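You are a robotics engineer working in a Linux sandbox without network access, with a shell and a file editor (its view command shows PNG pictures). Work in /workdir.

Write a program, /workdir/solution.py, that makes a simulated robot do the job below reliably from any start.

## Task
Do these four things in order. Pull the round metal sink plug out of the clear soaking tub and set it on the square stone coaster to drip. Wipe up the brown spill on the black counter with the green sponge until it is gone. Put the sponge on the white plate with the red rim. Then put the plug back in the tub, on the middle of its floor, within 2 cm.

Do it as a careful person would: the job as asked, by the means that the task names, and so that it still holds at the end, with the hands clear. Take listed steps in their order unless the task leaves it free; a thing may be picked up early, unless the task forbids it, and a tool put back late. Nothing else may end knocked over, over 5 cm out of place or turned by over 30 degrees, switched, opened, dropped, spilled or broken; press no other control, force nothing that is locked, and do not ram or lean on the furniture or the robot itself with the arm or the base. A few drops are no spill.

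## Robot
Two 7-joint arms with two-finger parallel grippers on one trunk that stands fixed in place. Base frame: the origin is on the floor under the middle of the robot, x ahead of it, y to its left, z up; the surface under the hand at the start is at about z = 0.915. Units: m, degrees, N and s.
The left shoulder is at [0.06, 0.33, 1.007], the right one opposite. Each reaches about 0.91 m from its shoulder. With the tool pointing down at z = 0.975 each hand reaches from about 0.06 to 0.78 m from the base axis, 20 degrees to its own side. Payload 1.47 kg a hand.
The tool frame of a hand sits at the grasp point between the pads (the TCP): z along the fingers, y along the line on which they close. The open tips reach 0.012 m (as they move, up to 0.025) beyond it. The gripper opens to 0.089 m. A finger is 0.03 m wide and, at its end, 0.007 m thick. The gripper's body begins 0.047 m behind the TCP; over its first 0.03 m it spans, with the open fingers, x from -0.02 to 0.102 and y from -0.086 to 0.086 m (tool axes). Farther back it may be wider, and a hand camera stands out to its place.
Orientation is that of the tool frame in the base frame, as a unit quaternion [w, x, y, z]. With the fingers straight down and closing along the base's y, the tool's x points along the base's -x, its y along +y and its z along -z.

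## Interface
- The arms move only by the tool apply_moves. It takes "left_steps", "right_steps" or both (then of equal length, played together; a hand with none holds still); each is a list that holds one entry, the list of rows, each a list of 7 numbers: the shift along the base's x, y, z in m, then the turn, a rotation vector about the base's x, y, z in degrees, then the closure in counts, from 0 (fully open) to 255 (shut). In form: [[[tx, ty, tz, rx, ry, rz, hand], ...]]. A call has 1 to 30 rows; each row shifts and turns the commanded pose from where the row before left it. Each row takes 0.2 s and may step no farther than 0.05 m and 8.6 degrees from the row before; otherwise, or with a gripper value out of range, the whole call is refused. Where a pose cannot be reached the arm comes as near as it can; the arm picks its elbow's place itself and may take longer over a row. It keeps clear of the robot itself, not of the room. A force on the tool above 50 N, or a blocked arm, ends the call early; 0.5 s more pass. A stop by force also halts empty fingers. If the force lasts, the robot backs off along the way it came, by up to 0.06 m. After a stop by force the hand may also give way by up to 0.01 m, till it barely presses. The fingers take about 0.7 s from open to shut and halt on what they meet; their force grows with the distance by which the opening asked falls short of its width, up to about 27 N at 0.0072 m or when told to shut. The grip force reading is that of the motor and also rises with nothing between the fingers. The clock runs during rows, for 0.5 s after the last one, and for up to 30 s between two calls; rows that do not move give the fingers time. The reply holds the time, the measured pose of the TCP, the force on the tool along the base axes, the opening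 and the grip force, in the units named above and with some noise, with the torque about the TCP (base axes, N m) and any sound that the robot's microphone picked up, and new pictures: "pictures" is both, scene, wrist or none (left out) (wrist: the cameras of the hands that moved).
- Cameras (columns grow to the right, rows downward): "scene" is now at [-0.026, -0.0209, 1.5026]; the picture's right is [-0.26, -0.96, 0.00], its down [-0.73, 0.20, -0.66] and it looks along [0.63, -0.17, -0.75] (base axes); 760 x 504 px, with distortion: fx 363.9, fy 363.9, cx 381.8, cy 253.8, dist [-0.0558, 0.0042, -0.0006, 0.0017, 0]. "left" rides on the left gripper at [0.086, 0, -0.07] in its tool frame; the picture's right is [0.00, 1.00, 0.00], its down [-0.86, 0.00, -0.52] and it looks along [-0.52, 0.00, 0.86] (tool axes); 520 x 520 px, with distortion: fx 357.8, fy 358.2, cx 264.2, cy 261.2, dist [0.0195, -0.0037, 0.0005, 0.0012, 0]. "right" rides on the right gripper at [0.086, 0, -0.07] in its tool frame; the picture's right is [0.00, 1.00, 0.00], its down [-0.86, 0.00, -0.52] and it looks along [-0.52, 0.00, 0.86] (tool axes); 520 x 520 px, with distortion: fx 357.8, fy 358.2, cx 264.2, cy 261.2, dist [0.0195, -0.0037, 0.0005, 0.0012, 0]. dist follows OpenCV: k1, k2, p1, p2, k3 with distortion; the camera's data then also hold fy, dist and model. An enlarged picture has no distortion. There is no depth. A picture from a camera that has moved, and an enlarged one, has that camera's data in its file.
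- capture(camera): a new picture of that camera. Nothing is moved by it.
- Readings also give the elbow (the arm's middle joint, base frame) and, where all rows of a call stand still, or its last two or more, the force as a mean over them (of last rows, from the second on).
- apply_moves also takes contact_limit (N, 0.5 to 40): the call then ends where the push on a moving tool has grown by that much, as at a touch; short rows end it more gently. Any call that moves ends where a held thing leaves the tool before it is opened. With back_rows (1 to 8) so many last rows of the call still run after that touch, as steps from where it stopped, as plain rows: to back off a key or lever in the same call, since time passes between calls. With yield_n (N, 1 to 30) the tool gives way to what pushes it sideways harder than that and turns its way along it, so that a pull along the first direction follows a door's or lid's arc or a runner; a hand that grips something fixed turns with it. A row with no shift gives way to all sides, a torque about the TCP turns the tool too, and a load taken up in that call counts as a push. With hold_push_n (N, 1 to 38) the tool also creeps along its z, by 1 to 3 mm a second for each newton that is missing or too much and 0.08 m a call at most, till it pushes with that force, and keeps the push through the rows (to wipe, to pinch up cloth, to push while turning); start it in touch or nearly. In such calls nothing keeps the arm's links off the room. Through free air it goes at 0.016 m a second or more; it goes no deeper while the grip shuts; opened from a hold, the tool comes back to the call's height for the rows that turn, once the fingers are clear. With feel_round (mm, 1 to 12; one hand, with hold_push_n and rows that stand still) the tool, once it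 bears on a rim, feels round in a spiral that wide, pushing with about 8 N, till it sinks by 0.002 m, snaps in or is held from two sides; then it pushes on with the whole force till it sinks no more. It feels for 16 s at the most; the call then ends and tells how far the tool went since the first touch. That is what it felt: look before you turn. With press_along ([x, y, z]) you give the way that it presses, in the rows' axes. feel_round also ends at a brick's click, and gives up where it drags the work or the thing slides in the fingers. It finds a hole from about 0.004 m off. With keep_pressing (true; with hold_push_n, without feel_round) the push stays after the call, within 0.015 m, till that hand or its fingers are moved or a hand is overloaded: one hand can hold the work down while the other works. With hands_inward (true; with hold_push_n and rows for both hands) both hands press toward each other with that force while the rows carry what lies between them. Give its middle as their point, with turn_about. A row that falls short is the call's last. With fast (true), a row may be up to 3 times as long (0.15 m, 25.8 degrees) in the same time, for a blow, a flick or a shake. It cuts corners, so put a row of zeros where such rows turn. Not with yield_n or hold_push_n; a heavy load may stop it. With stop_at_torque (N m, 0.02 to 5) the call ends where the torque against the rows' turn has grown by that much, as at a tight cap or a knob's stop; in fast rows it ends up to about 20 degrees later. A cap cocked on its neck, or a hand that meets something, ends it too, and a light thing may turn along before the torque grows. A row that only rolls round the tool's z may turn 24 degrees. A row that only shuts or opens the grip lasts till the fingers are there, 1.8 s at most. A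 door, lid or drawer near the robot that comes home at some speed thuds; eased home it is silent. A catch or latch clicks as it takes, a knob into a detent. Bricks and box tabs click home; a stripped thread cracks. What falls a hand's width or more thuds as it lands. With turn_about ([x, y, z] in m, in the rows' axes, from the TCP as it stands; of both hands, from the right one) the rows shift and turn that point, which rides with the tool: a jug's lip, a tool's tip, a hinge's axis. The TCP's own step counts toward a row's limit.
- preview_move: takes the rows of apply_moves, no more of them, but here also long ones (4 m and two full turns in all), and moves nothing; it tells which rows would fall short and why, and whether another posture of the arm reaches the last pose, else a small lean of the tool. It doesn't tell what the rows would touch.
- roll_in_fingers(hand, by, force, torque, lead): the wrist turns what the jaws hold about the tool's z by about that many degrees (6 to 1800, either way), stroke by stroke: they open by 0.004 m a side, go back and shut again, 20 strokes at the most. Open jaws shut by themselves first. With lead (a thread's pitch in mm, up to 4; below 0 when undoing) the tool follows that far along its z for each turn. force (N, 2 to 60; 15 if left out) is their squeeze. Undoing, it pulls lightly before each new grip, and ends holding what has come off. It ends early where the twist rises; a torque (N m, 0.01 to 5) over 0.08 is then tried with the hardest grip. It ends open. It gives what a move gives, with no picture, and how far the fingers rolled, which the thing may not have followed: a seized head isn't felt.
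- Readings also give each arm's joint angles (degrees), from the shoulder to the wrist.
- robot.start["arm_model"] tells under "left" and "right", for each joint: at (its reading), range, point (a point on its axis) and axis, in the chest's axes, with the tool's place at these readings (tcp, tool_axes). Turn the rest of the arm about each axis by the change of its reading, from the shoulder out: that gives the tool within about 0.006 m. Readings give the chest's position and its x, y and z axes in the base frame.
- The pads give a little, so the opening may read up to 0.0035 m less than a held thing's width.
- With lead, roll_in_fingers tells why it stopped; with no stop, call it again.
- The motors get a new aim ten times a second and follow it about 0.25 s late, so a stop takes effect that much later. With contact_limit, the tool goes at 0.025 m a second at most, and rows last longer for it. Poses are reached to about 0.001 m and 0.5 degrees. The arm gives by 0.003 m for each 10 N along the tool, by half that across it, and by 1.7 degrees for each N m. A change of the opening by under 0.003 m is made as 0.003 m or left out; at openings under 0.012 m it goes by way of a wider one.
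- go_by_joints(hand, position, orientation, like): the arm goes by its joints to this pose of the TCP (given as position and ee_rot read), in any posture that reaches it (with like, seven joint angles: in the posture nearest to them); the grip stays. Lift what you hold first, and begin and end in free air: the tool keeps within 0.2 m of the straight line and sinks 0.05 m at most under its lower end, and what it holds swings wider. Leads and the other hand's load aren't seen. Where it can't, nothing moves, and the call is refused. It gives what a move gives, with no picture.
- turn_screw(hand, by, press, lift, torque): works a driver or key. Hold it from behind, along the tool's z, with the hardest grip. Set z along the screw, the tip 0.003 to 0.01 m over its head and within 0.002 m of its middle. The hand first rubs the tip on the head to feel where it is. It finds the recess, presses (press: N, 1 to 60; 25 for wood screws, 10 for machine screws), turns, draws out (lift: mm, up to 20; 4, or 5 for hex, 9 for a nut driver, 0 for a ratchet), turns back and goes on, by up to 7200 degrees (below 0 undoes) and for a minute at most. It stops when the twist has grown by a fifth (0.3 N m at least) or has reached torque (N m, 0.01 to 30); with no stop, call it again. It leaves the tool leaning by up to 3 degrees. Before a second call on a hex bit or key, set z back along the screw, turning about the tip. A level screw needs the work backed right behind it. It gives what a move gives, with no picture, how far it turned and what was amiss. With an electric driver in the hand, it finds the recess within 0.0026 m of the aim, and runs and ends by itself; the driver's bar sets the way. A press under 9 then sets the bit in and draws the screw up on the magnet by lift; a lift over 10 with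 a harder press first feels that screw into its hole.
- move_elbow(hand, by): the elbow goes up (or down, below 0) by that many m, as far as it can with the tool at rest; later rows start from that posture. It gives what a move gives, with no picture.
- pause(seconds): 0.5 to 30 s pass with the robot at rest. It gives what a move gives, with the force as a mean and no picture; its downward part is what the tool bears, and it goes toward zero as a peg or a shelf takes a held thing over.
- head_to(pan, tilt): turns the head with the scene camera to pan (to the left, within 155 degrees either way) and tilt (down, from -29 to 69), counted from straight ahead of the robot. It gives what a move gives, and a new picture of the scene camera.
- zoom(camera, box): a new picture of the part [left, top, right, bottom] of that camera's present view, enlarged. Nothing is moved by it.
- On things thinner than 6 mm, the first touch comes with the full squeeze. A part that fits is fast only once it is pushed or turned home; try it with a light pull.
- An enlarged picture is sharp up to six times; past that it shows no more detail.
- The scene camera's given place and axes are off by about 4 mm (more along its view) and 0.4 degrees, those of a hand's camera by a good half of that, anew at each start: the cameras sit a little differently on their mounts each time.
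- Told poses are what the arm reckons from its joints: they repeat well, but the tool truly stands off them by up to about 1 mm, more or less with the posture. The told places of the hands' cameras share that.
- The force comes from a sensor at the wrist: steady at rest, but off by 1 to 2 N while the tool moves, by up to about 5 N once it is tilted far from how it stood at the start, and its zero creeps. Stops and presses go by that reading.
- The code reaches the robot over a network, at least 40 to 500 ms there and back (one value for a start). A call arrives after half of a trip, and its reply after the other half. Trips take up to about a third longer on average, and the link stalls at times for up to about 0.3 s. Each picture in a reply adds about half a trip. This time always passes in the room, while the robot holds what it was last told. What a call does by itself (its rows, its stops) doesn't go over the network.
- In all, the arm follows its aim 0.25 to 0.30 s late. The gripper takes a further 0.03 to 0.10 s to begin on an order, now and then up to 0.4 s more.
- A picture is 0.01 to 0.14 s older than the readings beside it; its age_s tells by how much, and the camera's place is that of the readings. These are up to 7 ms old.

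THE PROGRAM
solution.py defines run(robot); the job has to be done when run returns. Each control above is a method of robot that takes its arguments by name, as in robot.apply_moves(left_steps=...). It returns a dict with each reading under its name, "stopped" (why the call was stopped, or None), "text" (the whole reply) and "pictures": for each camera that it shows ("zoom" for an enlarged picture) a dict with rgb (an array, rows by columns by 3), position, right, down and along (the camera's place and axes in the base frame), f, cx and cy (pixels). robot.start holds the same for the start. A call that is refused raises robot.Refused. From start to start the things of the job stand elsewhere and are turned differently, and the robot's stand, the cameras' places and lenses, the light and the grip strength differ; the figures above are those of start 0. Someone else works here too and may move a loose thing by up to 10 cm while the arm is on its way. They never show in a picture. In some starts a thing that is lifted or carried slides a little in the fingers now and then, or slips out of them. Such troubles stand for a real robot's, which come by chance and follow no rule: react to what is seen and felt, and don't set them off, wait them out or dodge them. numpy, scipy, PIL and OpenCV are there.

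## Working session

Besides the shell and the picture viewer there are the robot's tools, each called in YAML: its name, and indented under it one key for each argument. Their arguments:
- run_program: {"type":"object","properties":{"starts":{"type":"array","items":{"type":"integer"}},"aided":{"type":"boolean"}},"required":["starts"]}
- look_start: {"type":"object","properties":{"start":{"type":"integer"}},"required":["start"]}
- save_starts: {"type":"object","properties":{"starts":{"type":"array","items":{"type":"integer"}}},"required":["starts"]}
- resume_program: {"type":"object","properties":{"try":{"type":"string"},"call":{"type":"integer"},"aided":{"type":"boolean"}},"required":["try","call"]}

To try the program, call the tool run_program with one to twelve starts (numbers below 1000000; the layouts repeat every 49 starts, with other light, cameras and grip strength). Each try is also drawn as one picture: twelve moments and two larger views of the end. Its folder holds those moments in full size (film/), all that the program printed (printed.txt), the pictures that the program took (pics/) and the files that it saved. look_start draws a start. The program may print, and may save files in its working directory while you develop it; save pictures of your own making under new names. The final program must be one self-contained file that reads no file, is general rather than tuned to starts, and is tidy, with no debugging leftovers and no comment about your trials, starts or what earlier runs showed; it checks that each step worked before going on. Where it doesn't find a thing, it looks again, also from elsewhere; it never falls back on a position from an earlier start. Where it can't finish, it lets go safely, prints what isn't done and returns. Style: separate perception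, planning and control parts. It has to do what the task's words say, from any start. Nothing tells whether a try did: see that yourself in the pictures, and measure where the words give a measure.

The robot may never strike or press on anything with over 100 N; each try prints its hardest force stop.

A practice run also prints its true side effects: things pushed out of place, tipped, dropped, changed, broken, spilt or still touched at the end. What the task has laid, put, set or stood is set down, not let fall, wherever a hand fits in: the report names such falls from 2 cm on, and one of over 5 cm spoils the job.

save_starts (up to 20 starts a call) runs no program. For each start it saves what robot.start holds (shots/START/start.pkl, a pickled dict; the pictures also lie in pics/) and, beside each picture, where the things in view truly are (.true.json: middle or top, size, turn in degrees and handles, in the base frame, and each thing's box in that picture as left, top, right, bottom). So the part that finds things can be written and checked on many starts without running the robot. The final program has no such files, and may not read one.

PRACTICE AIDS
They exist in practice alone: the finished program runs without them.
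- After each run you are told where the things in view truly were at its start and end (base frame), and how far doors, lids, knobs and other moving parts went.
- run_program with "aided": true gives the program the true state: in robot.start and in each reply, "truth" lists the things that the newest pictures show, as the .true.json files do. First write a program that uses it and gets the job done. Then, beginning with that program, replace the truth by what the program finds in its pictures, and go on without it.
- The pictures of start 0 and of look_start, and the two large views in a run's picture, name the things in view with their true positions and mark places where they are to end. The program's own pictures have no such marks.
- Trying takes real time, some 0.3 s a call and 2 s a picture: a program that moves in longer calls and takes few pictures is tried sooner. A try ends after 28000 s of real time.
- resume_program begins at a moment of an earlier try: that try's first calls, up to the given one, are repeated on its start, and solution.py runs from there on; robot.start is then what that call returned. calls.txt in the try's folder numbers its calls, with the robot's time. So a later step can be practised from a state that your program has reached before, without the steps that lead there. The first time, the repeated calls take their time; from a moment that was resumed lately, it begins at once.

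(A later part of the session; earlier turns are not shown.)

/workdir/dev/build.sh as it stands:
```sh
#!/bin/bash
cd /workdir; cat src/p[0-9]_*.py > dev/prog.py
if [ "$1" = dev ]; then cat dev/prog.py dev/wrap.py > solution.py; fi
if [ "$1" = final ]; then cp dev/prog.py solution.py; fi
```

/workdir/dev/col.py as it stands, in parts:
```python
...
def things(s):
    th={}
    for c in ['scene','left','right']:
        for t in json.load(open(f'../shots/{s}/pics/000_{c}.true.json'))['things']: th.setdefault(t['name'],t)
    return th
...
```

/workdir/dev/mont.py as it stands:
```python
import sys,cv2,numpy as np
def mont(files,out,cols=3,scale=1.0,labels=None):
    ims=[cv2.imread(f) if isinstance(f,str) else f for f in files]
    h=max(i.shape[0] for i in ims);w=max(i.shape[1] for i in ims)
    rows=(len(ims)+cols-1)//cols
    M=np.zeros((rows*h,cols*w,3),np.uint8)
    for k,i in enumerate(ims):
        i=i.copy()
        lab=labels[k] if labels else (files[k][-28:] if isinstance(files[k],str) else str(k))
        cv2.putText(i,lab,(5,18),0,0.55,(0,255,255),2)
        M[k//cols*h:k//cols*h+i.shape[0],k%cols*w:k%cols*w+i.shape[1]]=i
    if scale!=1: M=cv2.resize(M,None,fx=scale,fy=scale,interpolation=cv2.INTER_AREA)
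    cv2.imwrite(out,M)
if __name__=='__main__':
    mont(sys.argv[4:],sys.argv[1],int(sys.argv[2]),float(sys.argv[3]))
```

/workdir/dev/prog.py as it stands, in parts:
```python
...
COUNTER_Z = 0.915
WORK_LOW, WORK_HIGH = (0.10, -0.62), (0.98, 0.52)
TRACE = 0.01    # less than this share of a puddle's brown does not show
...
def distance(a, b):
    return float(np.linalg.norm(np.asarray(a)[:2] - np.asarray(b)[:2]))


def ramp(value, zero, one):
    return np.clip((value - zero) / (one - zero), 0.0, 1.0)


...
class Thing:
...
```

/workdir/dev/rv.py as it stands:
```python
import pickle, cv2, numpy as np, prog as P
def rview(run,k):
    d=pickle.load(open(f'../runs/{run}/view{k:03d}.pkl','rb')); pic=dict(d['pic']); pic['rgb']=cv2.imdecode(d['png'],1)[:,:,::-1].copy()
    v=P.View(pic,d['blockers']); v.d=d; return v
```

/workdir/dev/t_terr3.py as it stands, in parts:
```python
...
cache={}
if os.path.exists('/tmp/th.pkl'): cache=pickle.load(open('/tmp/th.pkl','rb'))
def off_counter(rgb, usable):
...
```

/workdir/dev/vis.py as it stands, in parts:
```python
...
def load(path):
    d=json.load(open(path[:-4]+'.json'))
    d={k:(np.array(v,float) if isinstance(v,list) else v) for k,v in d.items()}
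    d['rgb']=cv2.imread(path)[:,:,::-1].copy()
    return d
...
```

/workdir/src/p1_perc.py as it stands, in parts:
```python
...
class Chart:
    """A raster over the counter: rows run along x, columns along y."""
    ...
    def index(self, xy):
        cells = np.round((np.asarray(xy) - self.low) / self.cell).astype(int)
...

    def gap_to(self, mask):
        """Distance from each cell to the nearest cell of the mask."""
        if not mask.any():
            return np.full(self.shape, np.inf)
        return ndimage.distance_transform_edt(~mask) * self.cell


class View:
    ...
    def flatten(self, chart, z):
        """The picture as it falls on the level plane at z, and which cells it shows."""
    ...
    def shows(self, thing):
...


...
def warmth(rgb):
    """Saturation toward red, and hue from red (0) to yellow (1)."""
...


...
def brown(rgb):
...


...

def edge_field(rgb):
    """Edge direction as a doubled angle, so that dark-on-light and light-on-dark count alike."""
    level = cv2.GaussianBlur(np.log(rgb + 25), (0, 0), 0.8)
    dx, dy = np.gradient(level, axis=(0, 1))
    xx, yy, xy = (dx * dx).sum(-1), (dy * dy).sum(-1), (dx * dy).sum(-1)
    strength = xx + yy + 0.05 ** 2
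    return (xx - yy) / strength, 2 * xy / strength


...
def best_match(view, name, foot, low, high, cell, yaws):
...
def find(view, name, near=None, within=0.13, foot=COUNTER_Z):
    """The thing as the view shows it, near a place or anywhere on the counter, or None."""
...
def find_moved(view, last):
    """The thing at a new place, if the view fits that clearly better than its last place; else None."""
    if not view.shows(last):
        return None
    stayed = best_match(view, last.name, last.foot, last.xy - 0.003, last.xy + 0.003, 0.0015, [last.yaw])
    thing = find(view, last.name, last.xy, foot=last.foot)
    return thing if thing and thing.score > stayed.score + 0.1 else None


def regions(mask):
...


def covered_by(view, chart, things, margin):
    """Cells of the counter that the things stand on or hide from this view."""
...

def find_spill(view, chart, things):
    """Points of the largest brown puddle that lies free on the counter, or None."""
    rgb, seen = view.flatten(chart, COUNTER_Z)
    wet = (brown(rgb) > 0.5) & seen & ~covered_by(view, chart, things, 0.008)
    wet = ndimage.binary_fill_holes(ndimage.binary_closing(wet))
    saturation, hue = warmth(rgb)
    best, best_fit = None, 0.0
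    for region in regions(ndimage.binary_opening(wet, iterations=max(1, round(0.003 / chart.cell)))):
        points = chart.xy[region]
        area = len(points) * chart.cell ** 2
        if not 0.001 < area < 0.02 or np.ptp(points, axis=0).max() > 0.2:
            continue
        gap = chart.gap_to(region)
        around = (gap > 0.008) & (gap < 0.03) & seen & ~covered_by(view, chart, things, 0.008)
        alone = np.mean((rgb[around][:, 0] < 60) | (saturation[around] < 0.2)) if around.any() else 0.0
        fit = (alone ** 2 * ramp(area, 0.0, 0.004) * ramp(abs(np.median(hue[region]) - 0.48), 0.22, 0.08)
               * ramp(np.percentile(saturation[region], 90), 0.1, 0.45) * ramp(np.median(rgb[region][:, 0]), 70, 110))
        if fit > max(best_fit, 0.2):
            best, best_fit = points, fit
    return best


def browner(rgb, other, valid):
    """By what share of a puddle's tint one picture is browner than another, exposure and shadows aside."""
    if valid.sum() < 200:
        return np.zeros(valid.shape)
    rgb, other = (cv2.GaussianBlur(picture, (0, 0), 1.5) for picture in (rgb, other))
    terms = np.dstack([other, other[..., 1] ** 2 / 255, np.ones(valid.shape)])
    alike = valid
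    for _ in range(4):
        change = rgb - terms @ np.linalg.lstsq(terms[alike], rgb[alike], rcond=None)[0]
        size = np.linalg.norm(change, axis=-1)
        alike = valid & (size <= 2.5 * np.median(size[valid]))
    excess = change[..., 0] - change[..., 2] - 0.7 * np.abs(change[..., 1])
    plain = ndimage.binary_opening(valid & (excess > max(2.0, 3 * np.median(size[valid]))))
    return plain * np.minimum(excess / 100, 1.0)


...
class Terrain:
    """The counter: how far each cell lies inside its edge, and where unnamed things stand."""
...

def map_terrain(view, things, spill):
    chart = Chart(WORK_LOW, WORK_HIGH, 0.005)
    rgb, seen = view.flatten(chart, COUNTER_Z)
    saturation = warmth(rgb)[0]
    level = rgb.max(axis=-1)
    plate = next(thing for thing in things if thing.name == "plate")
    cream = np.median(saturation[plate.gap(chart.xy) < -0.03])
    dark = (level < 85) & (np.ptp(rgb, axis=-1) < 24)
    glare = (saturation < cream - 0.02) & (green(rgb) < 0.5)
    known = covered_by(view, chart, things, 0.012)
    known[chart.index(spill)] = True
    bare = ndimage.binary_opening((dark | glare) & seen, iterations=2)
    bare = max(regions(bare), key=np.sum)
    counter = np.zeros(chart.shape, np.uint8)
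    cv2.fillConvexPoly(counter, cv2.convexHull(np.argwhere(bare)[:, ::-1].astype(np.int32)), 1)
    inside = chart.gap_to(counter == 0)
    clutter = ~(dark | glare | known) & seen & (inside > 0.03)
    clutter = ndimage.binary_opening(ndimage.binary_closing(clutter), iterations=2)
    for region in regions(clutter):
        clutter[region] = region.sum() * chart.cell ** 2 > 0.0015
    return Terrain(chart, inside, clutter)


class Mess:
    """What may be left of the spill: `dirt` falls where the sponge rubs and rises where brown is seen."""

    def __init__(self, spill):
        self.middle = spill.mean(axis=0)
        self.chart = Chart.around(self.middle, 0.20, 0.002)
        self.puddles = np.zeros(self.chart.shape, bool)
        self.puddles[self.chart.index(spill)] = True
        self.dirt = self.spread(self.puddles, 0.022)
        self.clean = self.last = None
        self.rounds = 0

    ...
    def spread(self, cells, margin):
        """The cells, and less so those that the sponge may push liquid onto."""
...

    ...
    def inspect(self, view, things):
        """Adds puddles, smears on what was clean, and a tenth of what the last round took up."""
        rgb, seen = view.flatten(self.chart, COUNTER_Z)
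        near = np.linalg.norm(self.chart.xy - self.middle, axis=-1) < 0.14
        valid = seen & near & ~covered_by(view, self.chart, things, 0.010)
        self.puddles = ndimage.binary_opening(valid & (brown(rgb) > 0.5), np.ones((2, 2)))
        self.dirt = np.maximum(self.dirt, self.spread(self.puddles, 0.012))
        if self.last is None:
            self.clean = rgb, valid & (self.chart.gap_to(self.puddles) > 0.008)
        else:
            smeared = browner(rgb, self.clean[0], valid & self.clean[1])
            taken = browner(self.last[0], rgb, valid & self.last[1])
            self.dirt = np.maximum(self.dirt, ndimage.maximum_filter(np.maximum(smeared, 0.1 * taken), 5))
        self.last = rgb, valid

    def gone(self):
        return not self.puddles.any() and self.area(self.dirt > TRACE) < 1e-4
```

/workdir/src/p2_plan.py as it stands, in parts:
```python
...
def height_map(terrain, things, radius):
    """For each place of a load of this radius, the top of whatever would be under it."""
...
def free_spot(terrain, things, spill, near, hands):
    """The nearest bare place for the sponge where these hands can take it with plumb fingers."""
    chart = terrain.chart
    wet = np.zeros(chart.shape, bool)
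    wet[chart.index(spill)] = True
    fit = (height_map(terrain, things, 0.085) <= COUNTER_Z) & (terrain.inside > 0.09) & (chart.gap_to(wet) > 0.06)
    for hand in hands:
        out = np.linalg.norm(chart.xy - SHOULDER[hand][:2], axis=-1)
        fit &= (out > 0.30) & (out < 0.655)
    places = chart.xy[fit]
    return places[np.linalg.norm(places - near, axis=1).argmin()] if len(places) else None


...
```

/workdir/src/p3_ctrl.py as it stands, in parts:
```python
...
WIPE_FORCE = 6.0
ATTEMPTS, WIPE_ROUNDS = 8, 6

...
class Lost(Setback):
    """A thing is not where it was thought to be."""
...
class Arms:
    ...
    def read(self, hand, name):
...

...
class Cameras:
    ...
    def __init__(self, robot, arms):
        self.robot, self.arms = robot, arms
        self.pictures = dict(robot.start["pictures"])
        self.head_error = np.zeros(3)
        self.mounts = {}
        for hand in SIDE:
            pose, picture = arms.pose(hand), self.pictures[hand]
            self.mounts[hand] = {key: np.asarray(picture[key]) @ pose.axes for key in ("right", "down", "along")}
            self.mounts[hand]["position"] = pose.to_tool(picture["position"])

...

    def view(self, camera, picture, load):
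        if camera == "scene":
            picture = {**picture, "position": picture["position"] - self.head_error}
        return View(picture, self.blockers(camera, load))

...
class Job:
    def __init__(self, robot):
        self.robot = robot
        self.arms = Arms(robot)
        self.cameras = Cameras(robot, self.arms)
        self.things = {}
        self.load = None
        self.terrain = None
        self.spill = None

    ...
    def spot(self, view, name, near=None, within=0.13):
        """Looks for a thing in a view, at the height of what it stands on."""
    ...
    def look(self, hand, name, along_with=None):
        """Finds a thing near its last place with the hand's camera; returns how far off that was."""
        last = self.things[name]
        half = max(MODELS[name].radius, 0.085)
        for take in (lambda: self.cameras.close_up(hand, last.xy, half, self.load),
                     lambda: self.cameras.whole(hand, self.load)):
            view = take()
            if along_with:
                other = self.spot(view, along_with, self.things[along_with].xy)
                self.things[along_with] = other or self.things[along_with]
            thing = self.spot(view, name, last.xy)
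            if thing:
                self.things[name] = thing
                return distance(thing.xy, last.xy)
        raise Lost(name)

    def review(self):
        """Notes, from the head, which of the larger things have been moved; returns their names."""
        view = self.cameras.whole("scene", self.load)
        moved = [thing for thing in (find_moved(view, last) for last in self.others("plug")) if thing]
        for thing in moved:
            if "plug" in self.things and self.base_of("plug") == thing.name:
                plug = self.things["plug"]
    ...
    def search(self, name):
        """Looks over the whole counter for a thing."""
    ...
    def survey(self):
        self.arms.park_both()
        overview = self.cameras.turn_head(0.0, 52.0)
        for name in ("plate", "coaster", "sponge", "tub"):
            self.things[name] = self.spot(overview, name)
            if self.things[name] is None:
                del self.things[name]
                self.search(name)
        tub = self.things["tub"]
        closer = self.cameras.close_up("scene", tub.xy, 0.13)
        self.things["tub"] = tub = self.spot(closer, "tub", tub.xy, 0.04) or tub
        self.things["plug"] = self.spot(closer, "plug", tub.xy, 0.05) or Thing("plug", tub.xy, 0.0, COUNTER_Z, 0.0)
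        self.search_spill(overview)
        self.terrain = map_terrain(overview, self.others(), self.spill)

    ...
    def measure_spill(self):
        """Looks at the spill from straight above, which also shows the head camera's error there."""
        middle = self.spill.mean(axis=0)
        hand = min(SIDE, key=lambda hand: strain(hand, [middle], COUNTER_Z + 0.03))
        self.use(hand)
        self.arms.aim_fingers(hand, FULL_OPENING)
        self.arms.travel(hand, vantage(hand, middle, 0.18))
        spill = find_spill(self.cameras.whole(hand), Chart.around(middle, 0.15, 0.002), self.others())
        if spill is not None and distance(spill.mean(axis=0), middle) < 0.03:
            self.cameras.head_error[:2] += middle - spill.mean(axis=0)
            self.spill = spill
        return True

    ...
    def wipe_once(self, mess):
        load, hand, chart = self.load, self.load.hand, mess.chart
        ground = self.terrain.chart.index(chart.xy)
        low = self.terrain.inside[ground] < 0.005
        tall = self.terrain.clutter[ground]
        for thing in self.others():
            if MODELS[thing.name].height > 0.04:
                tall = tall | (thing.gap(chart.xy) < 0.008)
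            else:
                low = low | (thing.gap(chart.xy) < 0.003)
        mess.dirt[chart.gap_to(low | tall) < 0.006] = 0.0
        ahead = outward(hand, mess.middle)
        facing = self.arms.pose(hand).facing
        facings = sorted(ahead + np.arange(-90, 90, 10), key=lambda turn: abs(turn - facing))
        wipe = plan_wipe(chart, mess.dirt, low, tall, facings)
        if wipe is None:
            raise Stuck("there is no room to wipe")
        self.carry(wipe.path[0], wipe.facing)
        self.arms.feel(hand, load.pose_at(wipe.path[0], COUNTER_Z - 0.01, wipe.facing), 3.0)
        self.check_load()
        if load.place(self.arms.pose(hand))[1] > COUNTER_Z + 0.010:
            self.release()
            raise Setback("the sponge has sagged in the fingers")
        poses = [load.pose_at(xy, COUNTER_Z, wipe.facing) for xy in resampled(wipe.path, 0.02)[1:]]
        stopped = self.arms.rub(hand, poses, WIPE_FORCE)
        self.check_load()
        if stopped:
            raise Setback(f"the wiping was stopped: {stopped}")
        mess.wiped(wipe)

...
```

View /workdir/dev/m1.png

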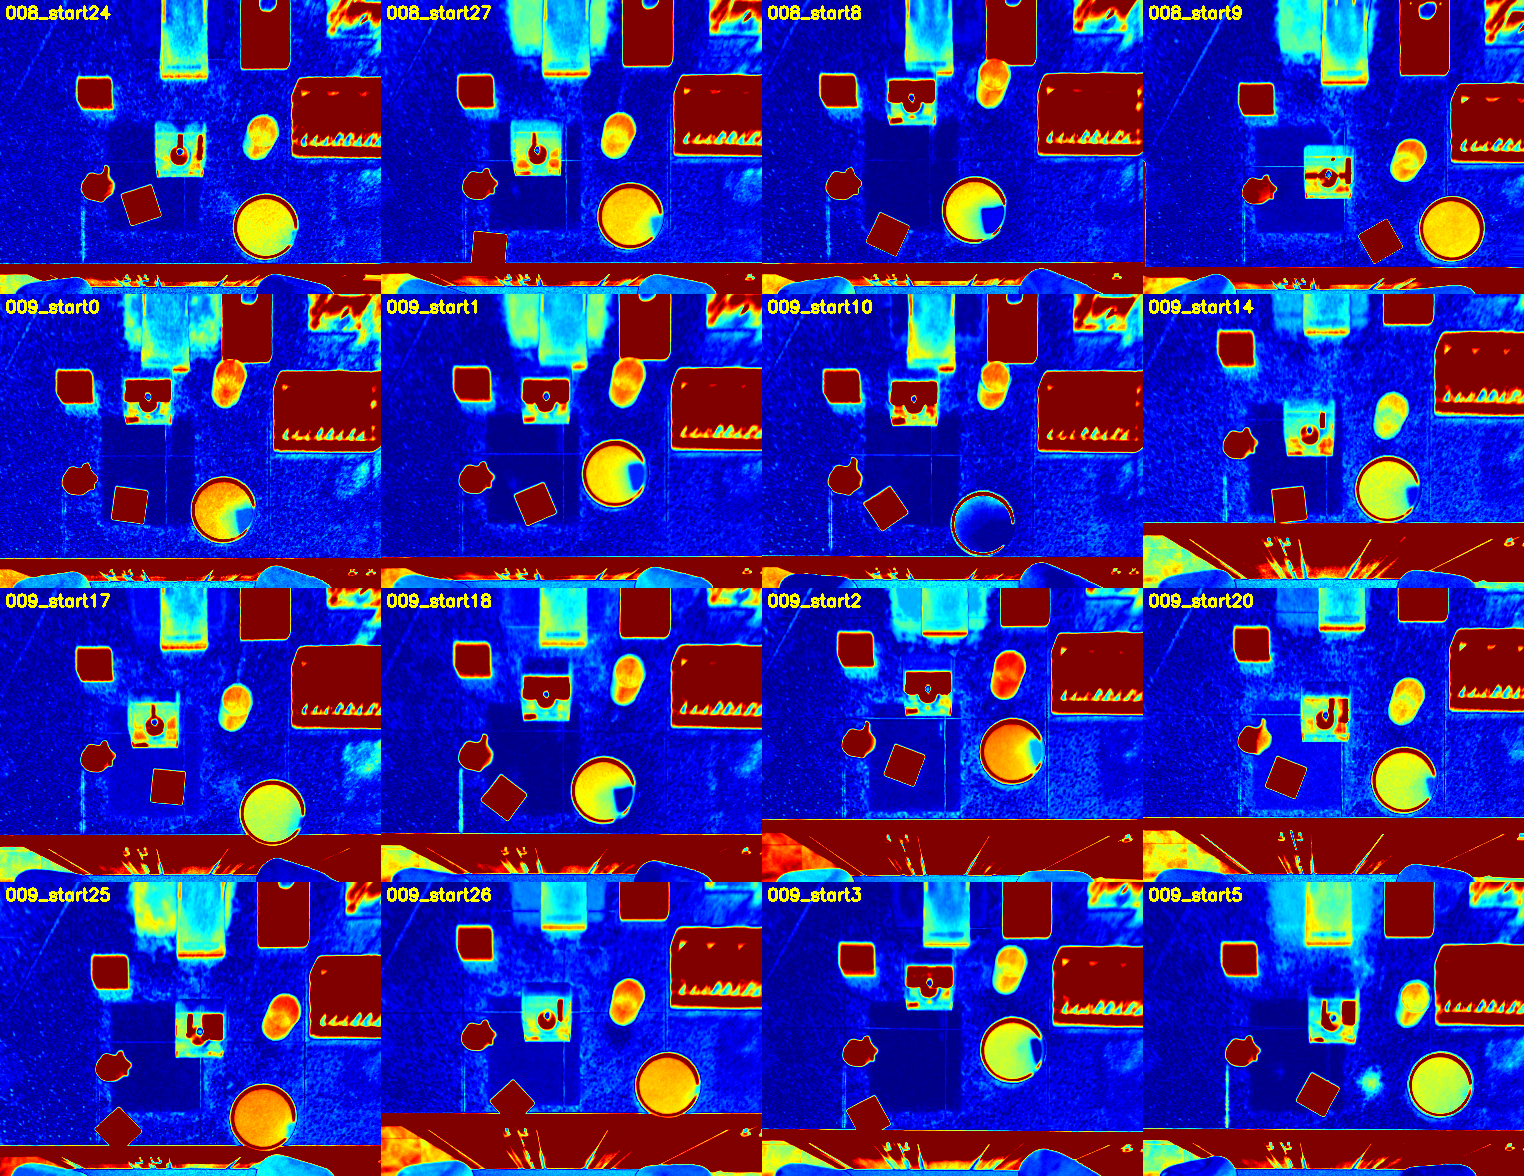

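```bash
cd /workdir && cp -r src src_bak1 && python3 - <<'E'
import re
p='src/p1_perc.py'; s=open(p).read()

s=s.replace('''def edge_field(rgb):''','''def tint(rgb, sample):
    """Colour apart from the counter's black and the lamps' glare, as they are in the sampled cells.

    A length of 1 is the most that the bare counter shows.
    """
    colours = rgb[sample] if sample.any() else rgb.reshape(-1, 3)
    level = colours.max(axis=-1)
    black = np.median(colours[level <= np.percentile(level, 40)], axis=0)
    shiny = (level > 100) & (np.ptp(colours, axis=-1) < 0.3 * level)
    glare = np.median(colours[shiny], axis=0) - 0.99 * black if shiny.mean() > 0.02 else np.ones(3)
    glare /= np.linalg.norm(glare)
    shine = ((rgb - black) @ glare)[..., None]
    return (rgb - black - shine * glare) / (7.5 + 0.0375 * np.abs(shine))


def wet(rgb, valid):
    """The valid cells that are brown, even if glare makes them pale."""
    r, _, b = np.moveaxis(tint(rgb, valid), -1, 0)
    return valid & ((brown(rgb) > 0.5) | ((r - b > 1.8) & (rgb.min(axis=-1) > 90)))


def edge_field(rgb):''')

old=s[s.index('def find_spill('):s.index('def browner(')]
new='''def find_spill(view, chart, things):
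    """Points of the largest brown puddle that lies free on the counter, or None."""
    rgb, seen = view.flatten(chart, COUNTER_Z)
    free = seen & ~covered_by(view, chart, things, 0.008)
    puddles = ndimage.binary_fill_holes(ndimage.binary_closing(wet(rgb, free)))
    saturation, hue = warmth(rgb)
    best, best_fit = None, 0.0
    for region in regions(ndimage.binary_opening(puddles, iterations=max(1, round(0.003 / chart.cell)))):
        points = chart.xy[region]
        area = len(points) * chart.cell ** 2
        if not 0.001 < area < 0.02 or np.ptp(points, axis=0).max() > 0.2:
            continue
        gap = chart.gap_to(region)
        around = (gap > 0.008) & (gap < 0.03) & free
        alone = np.mean((rgb[around][:, 0] < 60) | (saturation[around] < 0.2)) if around.any() else 0.0
        fit = (alone ** 2 * ramp(area, 0.0, 0.004) * ramp(abs(np.median(hue[region]) - 0.48), 0.22, 0.08)
               * ramp(np.percentile(saturation[region], 90), 0.1, 0.45) * ramp(np.median(rgb[region][:, 0]), 70, 110))
        if fit > max(best_fit, 0.2):
            best, best_fit = points, fit
    return best


'''
s=s.replace(old,new)

old=s[s.index('def map_terrain('):s.index('class Mess:')]
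new='''def map_terrain(view, things, spill):
    chart = Chart(WORK_LOW, WORK_HIGH, 0.005)
    rgb, seen = view.flatten(chart, COUNTER_Z)
    known = covered_by(view, chart, things, 0.012) | (chart.gap_to(chart.marked(spill)) < 0.02)
    near = np.linalg.norm(chart.xy - np.mean([thing.xy for thing in things], axis=0), axis=-1) < 0.3
    plain = np.linalg.norm(tint(rgb, seen & near & ~known), axis=-1) < 1
    bare = max(regions(ndimage.binary_opening(plain & seen, iterations=2)), key=np.sum)
    counter = np.zeros(chart.shape, np.uint8)
    cv2.fillConvexPoly(counter, cv2.convexHull(np.argwhere(bare)[:, ::-1].astype(np.int32)), 1)
    inside = chart.gap_to(counter == 0)
    clutter = ~(plain | known) & seen & (inside > 0.03)
    clutter = ndimage.binary_opening(ndimage.binary_closing(clutter), iterations=2)
    for region in regions(clutter):
        clutter[region] = region.sum() * chart.cell ** 2 > 0.0025
    return Terrain(chart, inside, clutter)


'''
s=s.replace(old,new)

s=s.replace('''    def gap_to(self, mask):
        """Distance from each cell''','''    def marked(self, points):
        mask = np.zeros(self.shape, bool)
        mask[self.index(points)] = True
        return mask

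    def gap_to(self, mask):
        """Distance from each cell''')

s=s.replace('''        self.puddles = np.zeros(self.chart.shape, bool)
        self.puddles[self.chart.index(spill)] = True
        self.dirt''','''        self.puddles = self.visible = self.chart.marked(spill)
        self.dirt''')
s=s.replace('''        self.puddles = ndimage.binary_opening(valid & (brown(rgb) > 0.5), np.ones((2, 2)))
        self.dirt = np.maximum(self.dirt, self.spread(self.puddles, 0.012))
        if self.last is None:
            self.clean = rgb, valid & (self.chart.gap_to(self.puddles) > 0.008)
        else:
''','''        self.puddles = ndimage.binary_opening(wet(rgb, valid), np.ones((2, 2)))
        self.dirt = np.maximum(self.dirt, self.spread(self.puddles, 0.012))
        if self.last is None:
            self.clean = rgb, valid & (self.chart.gap_to(self.puddles | self.visible) > 0.008)
        else:
''')
s=s.replace('''            self.dirt = np.maximum(self.dirt, ndimage.maximum_filter(np.maximum(smeared, 0.1 * taken), 5))
        self.last = rgb, valid
''','''            self.dirt = np.maximum(self.dirt, ndimage.maximum_filter(np.maximum(smeared, 0.1 * taken), 5))
            if self.rounds:
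                self.visible = self.puddles | (smeared > TRACE)
        self.last = rgb, valid

    def room_beside(self, thing):
        """How far the sponge can keep off a thing and still cover all the brown that shows."""
        nearest = thing.gap(self.chart.xy[self.visible]).min(initial=1.0)
        return np.clip(nearest - 0.008, 0.003, 0.014)
''')
s=s.replace('''    stayed = best_match(view, last.name, last.foot, last.xy - 0.003, last.xy + 0.003, 0.0015, [last.yaw])
''','''    yaws = last.yaw + np.array([-5.0, 0.0, 5.0])
    stayed = best_match(view, last.name, last.foot, last.xy - 0.009, last.xy + 0.009, 0.0015, yaws)
''')
open(p,'w').write(s)

p='src/p2_plan.py'; s=open(p).read()
s=s.replace('''    wet = np.zeros(chart.shape, bool)
    wet[chart.index(spill)] = True
    fit = (height_map(terrain, things, 0.085) <= COUNTER_Z) & (terrain.inside > 0.09) & (chart.gap_to(wet) > 0.06)
''','''    fit = (height_map(terrain, things, 0.085) <= COUNTER_Z) & (terrain.inside > 0.09)
    fit &= chart.gap_to(chart.marked(spill)) > 0.06
''')
open(p,'w').write(s)

p='src/p3_ctrl.py'; s=open(p).read()
s=s.replace("ATTEMPTS, WIPE_ROUNDS = 8, 6","ATTEMPTS, WIPE_ROUNDS = 15, 6")
s=s.replace('''        self.head_error = np.zeros(3)
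''','''        self.head_errors = []
''')
s=s.replace('''    def view(self, camera, picture, load):
        if camera == "scene":
            picture = {**picture, "position": picture["position"] - self.head_error}
''','''    def compare(self, by_head, by_hand):
        """Learns the head camera's error from a place that a hand's camera has seen from close by."""
        if distance(by_head, by_hand) < 0.028:
            self.head_errors.append([*(by_head - by_hand), 0.0])

    def view(self, camera, picture, load):
        if camera == "scene" and self.head_errors:
            picture = {**picture, "position": picture["position"] - np.median(self.head_errors, axis=0)}
''')
s=s.replace('''        self.things = {}
        self.load = None
''','''        self.things = {}
        self.surveyed = {}
        self.load = None
''')
s=s.replace('''            if along_with:
                other = self.spot(view, along_with, self.things[along_with].xy)
                self.things[along_with] = other or self.things[along_with]
            thing = self.spot(view, name, last.xy)
            if thing:
                self.things[name] = thing
                return distance(thing.xy, last.xy)
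        raise Lost(name)
''','''            if along_with:
                self.update(view, along_with)
            if self.update(view, name):
                return distance(self.things[name].xy, last.xy)
        raise Lost(name)

    def update(self, view, name):
        """Takes a thing's place from a hand's view, if that shows it."""
        thing = self.spot(view, name, self.things[name].xy)
        if thing:
            self.things[name] = thing
            if name in self.surveyed:
                self.cameras.compare(self.surveyed.pop(name), thing.xy)
        return thing
''')
s=s.replace('''        for name in ("plate", "coaster", "sponge", "tub"):
            self.things[name] = self.spot(overview, name)
            if self.things[name] is None:
                del self.things[name]
                self.search(name)
''','''        for name in ("plate", "coaster", "sponge", "tub"):
            thing = self.spot(overview, name)
            if thing:
                self.things[name], self.surveyed[name] = thing, thing.xy
            else:
                self.search(name)
''')
s=s.replace('''        """Looks at the spill from straight above, which also shows the head camera's error there."""''','''        """Looks at the spill from straight above."""''')
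s=s.replace('''        if spill is not None and distance(spill.mean(axis=0), middle) < 0.03:
            self.cameras.head_error[:2] += middle - spill.mean(axis=0)
            self.spill = spill
''','''        if spill is not None and distance(spill.mean(axis=0), middle) < 0.05:
            self.cameras.compare(middle, spill.mean(axis=0))
            self.spill = spill
''')
s=s.replace('''                tall = tall | (thing.gap(chart.xy) < 0.008)
            else:
                low = low | (thing.gap(chart.xy) < 0.003)
''','''                tall = tall | (thing.gap(chart.xy) < max(0.008, mess.room_beside(thing)))
            else:
                low = low | (thing.gap(chart.xy) < mess.room_beside(thing))
''')
open(p,'w').write(s)
E
dev/build.sh dev; cd dev; python3 lint.py; cat > t_terr2.py <<'E'
from rv import *
from mont import mont
import glob,os,sys,pickle
cache=pickle.load(open('/tmp/th.pkl','rb')) if os.path.exists('/tmp/th.pkl') else {}
ims=[];labs=[]
for d in sorted(glob.glob('../runs/'+sys.argv[1]))[int(sys.argv[2]):int(sys.argv[3])]:
    run=os.path.basename(d); v=rview(run,1)
    th=cache[run][0] if run in cache else [P.find(v,n) for n in ('plate','coaster','sponge','tub')]
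    ch=P.Chart(P.WORK_LOW,P.WORK_HIGH,0.003)
    sp=P.find_spill(v,ch,th)
    T=P.map_terrain(v,th,sp); im=v.flatten(ch,0.915)[0]; ix=T.chart.index(ch.xy)
    for m,c in ((T.clutter[ix],(255,0,255)),(T.inside[ix]>0,(0,255,255)),(ch.marked(sp),(0,0,255))): im[m&~P.ndimage.binary_erosion(m)]=c
    ims.append(im[::-1,::-1,::-1].astype(np.uint8).copy()); labs.append(run+' %.0f'%(len(sp)*0.09))
mont(ims,'m1.png',5,0.95,labs)
E
python3 t_terr2.py '00[789]_*' 0 19
```

```text
undefined {}
unused ['run']
odd attrs []
long [] 1292 lines
```

View /workdir/dev/m1.png

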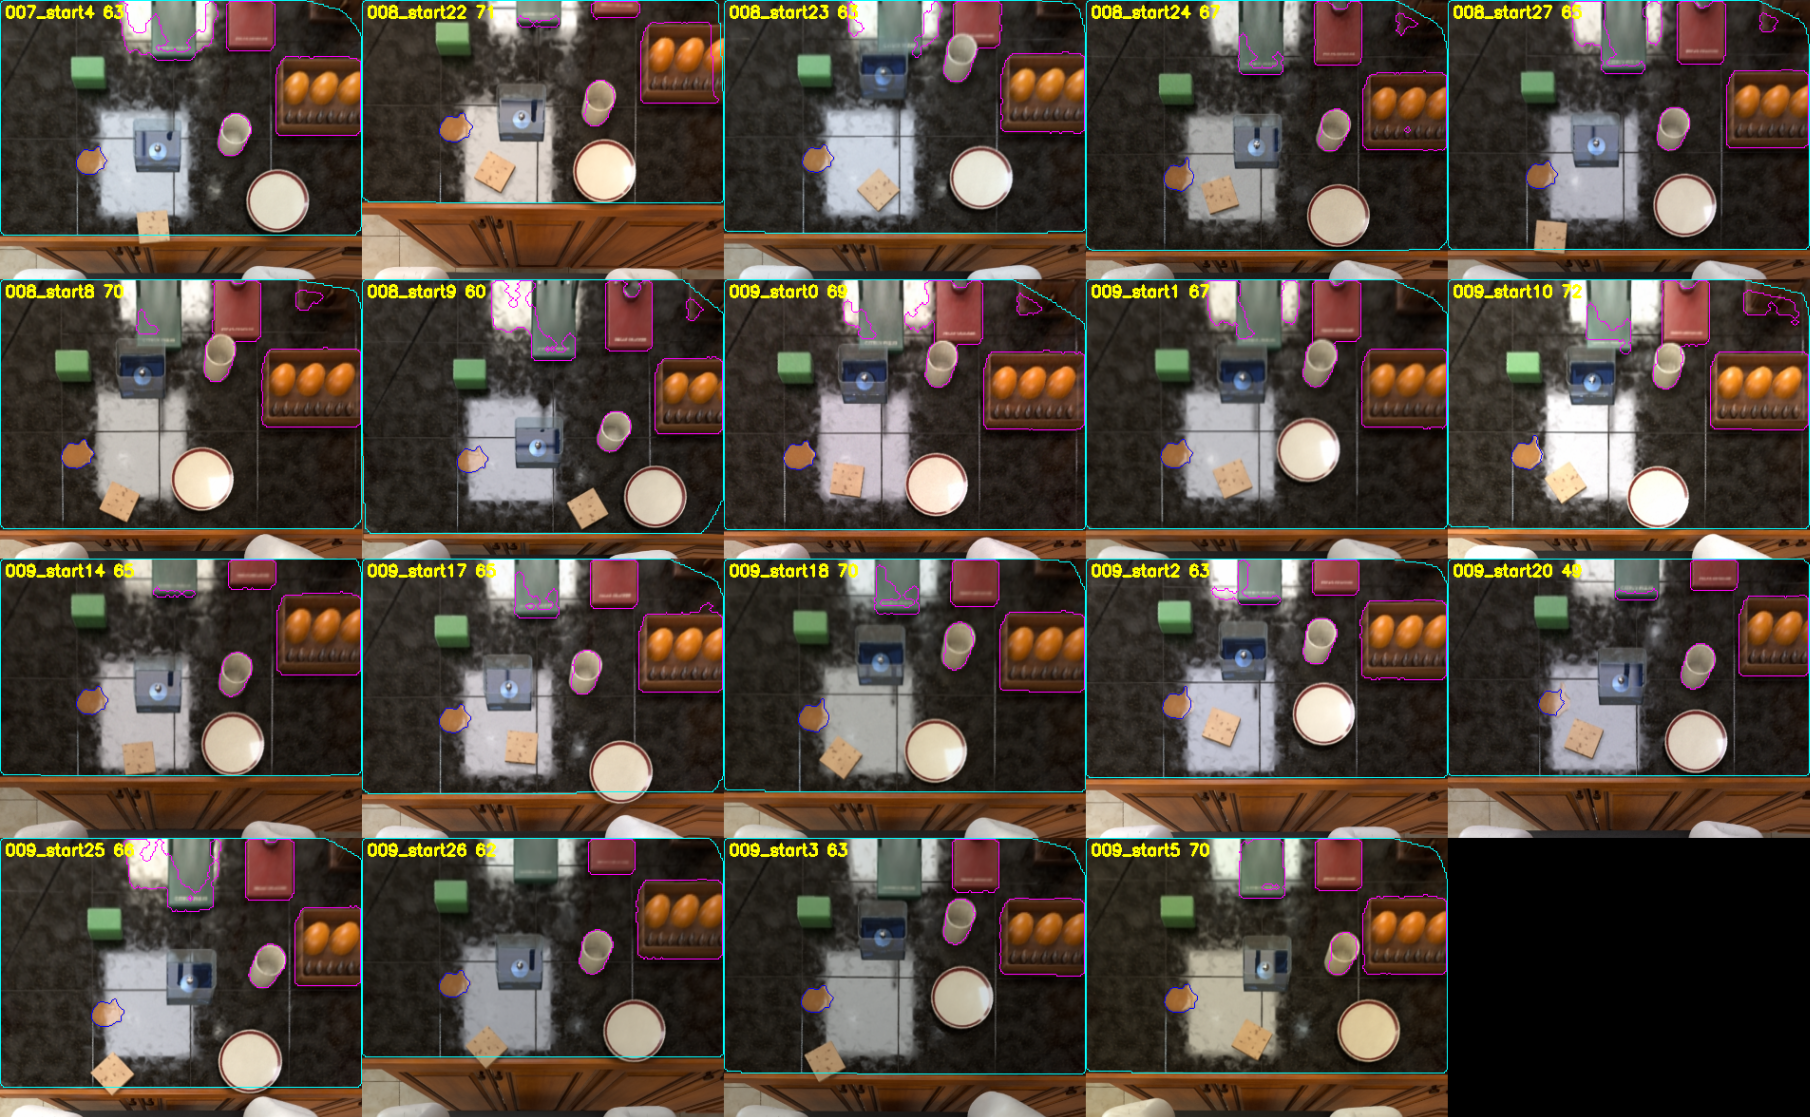

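```bash
cd /workdir/dev; cat > t_wet.py <<'E'
from rv import *
from mont import mont
import glob,os,sys,re,pickle
ims=[];labs=[]
for d in sorted(glob.glob('../runs/'+sys.argv[1])):
    run=os.path.basename(d)
    if len(sys.argv)>2 and run.split('start')[1] not in sys.argv[2].split(','): continue
    ks=[int(m) for m in re.findall(r'MESS v(\d+)',open(d+'/log.txt').read())]
    for k in (ks[0]-0,ks[1],ks[-1]):
        v=rview(run,k); T=v.d['truth']
        v1=rview(run,ks[0]); c=np.array(v.d['pic']['position']); 
        th=[P.Thing(n,np.array((T[t].get('centre') or T[t].get('top'))[:2]),T[t].get('turn',0),0.915,1) for n,t in (('tub','soak tub'),('coaster','travertine coaster'))]
        a=np.array(v.d['pic']['along']); 
        cache=pickle.load(open('/tmp/th.pkl','rb')); mid=cache[run][1].mean(0) if run in cache else None
        ch=P.Chart.around(mid,0.15,0.0015); rgb,seen=v.flatten(ch,0.915)
        valid=seen&~P.covered_by(v,ch,th,0.01)
        t=P.tint(rgb,valid); x=(t[...,0]-t[...,2])*valid
        im=np.hstack([rgb[::-1,::-1,::-1].astype(np.uint8),cv2.applyColorMap(np.clip(x*127,0,255).astype(np.uint8),cv2.COLORMAP_JET)[::-1,::-1]])
        ims.append(im.copy()); labs.append(run+' v%d'%k)
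mont(ims,'m1.png',3,1.1,labs)
E
python3 t_wet.py '00[89]_*' 20,25,9,10,18,2
```

```text
Traceback (most recent call last):
  File "/workdir/dev/t_wet.py", line 8, in <module>
    ks=[int(m) for m in re.findall(r'MESS v(\d+)',open(d+'/log.txt').read())]
                                                  ~~~~^^^^^^^^^^^^^^
FileNotFoundError: [Errno 2] No such file or directory: '../runs/008_start9/log.txt'
```

View /workdir/dev/m1.png

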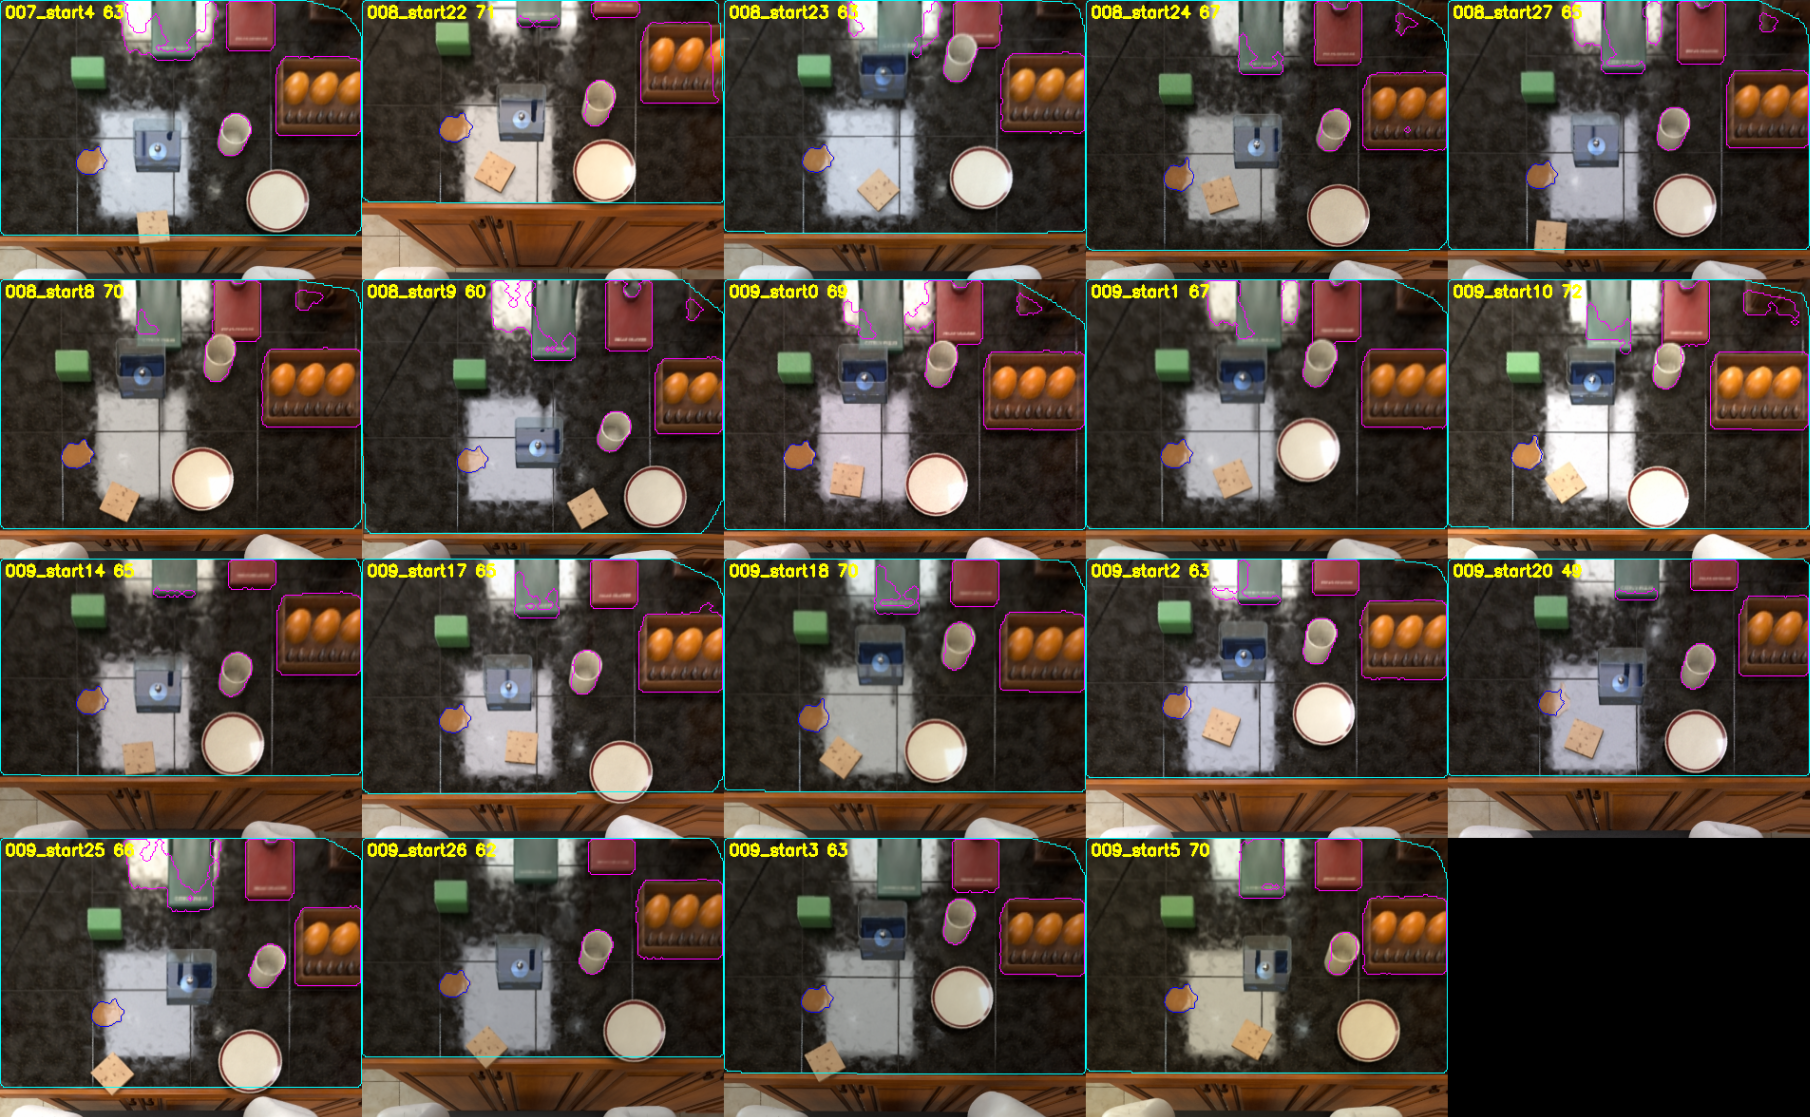

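```bash
cd /workdir/dev; python3 t_wet.py '009_*' 20,25,10,18,2,5
```

```text
(no output)
```

View /workdir/dev/m1.png

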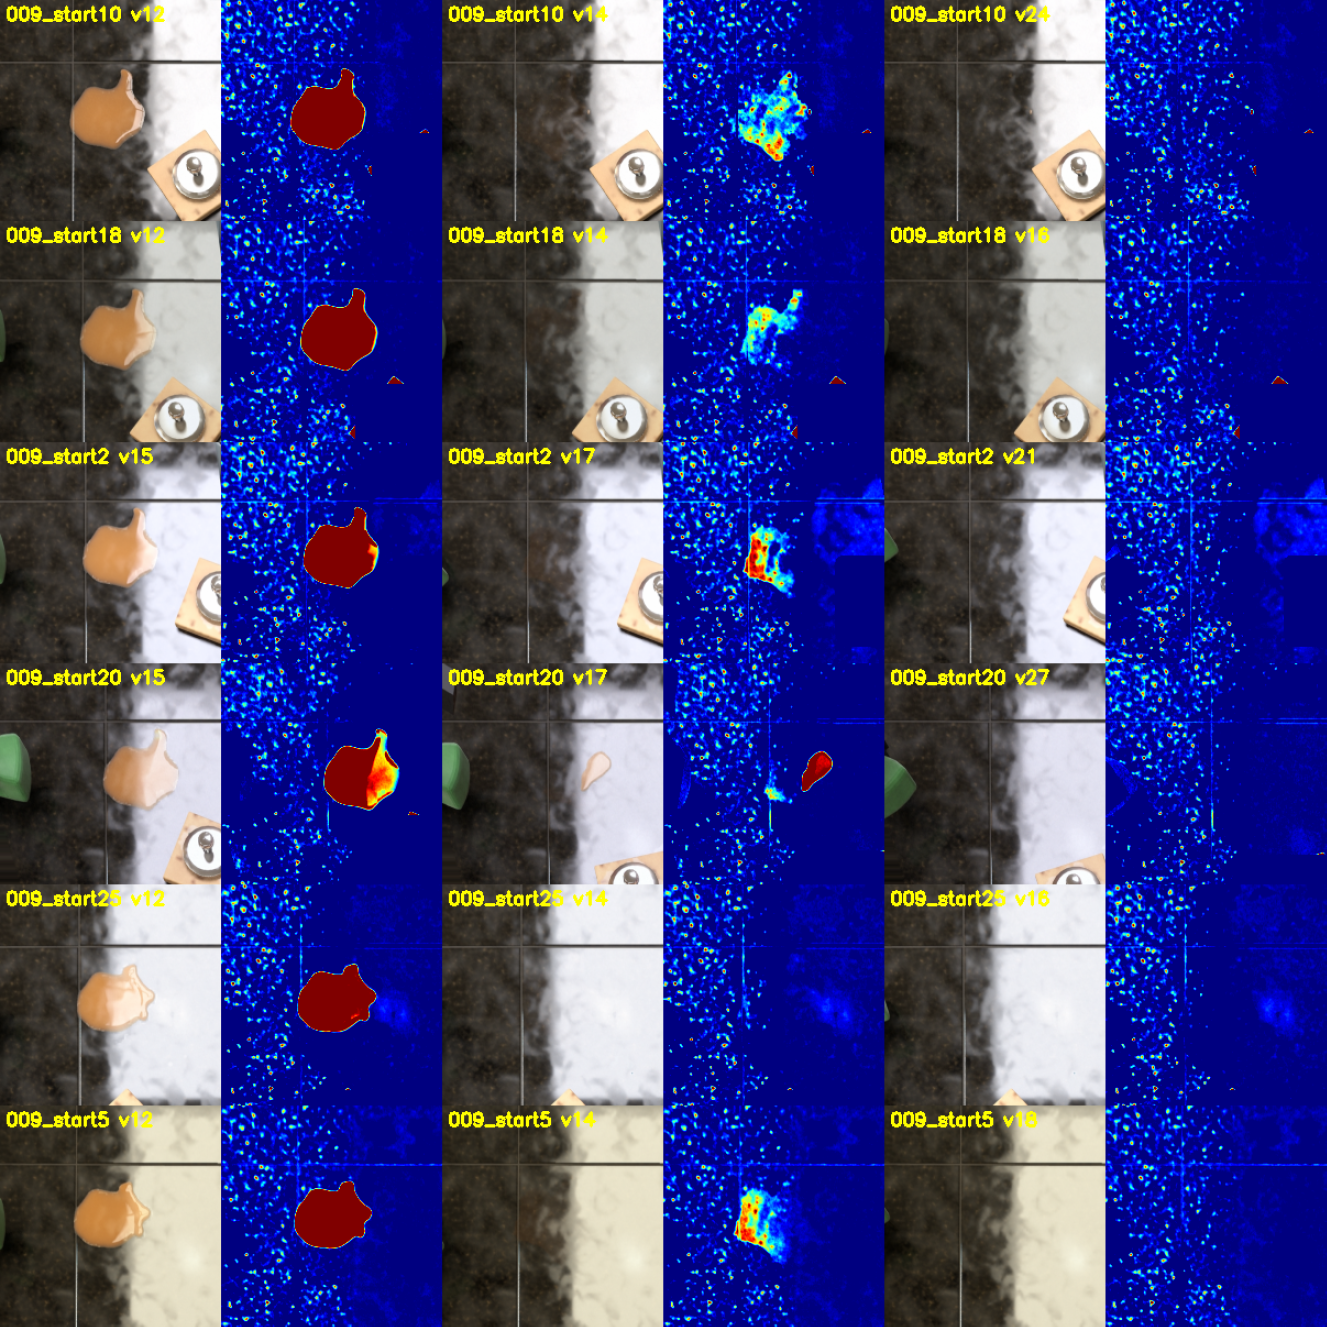

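```bash
cd /workdir; sed -i 's/(r - b > 1.8) & (rgb.min(axis=-1) > 90)/(r - b > 0.8) \& (rgb.min(axis=-1) > 100)/' src/p1_perc.py; grep -n "r - b > 0.8" src/p1_perc.py; dev/build.sh dev; cd dev; cat > t_after.py <<'E'
from rv import *
from mont import mont
import glob,os,sys,re,pickle
ims=[];labs=[]
for d in sorted(glob.glob('../runs/'+sys.argv[1])):
    run=os.path.basename(d)
    if not os.path.exists(d+'/after.png'): continue
    k=max(int(f[-7:-4]) for f in glob.glob(d+'/view*.pkl')); v=rview(run,k)
    c=v.position+np.array(v.camera['along'])*(v.position[2]-0.915)/-v.camera['along'][2]
    ch=P.Chart.around(c[:2],0.13,0.0015); rgb,seen=v.flatten(ch,0.915)
    t=P.tint(cv2.GaussianBlur(rgb,(0,0),3),seen); x=(t[...,0]-t[...,2])*seen
    im=np.hstack([np.clip(rgb[::-1,::-1,::-1]*1.6,0,255).astype(np.uint8),cv2.applyColorMap(np.clip(x*127+60,0,255).astype(np.uint8),cv2.COLORMAP_JET)[::-1,::-1]])
    ims.append(im.copy()); labs.append(run)
mont(ims,'m1.png',4,1.15,labs)
E
python3 t_after.py '00[789]_*'
```

```text
139:    return valid & ((brown(rgb) > 0.5) | ((r - b > 0.8) & (rgb.min(axis=-1) > 100)))
```

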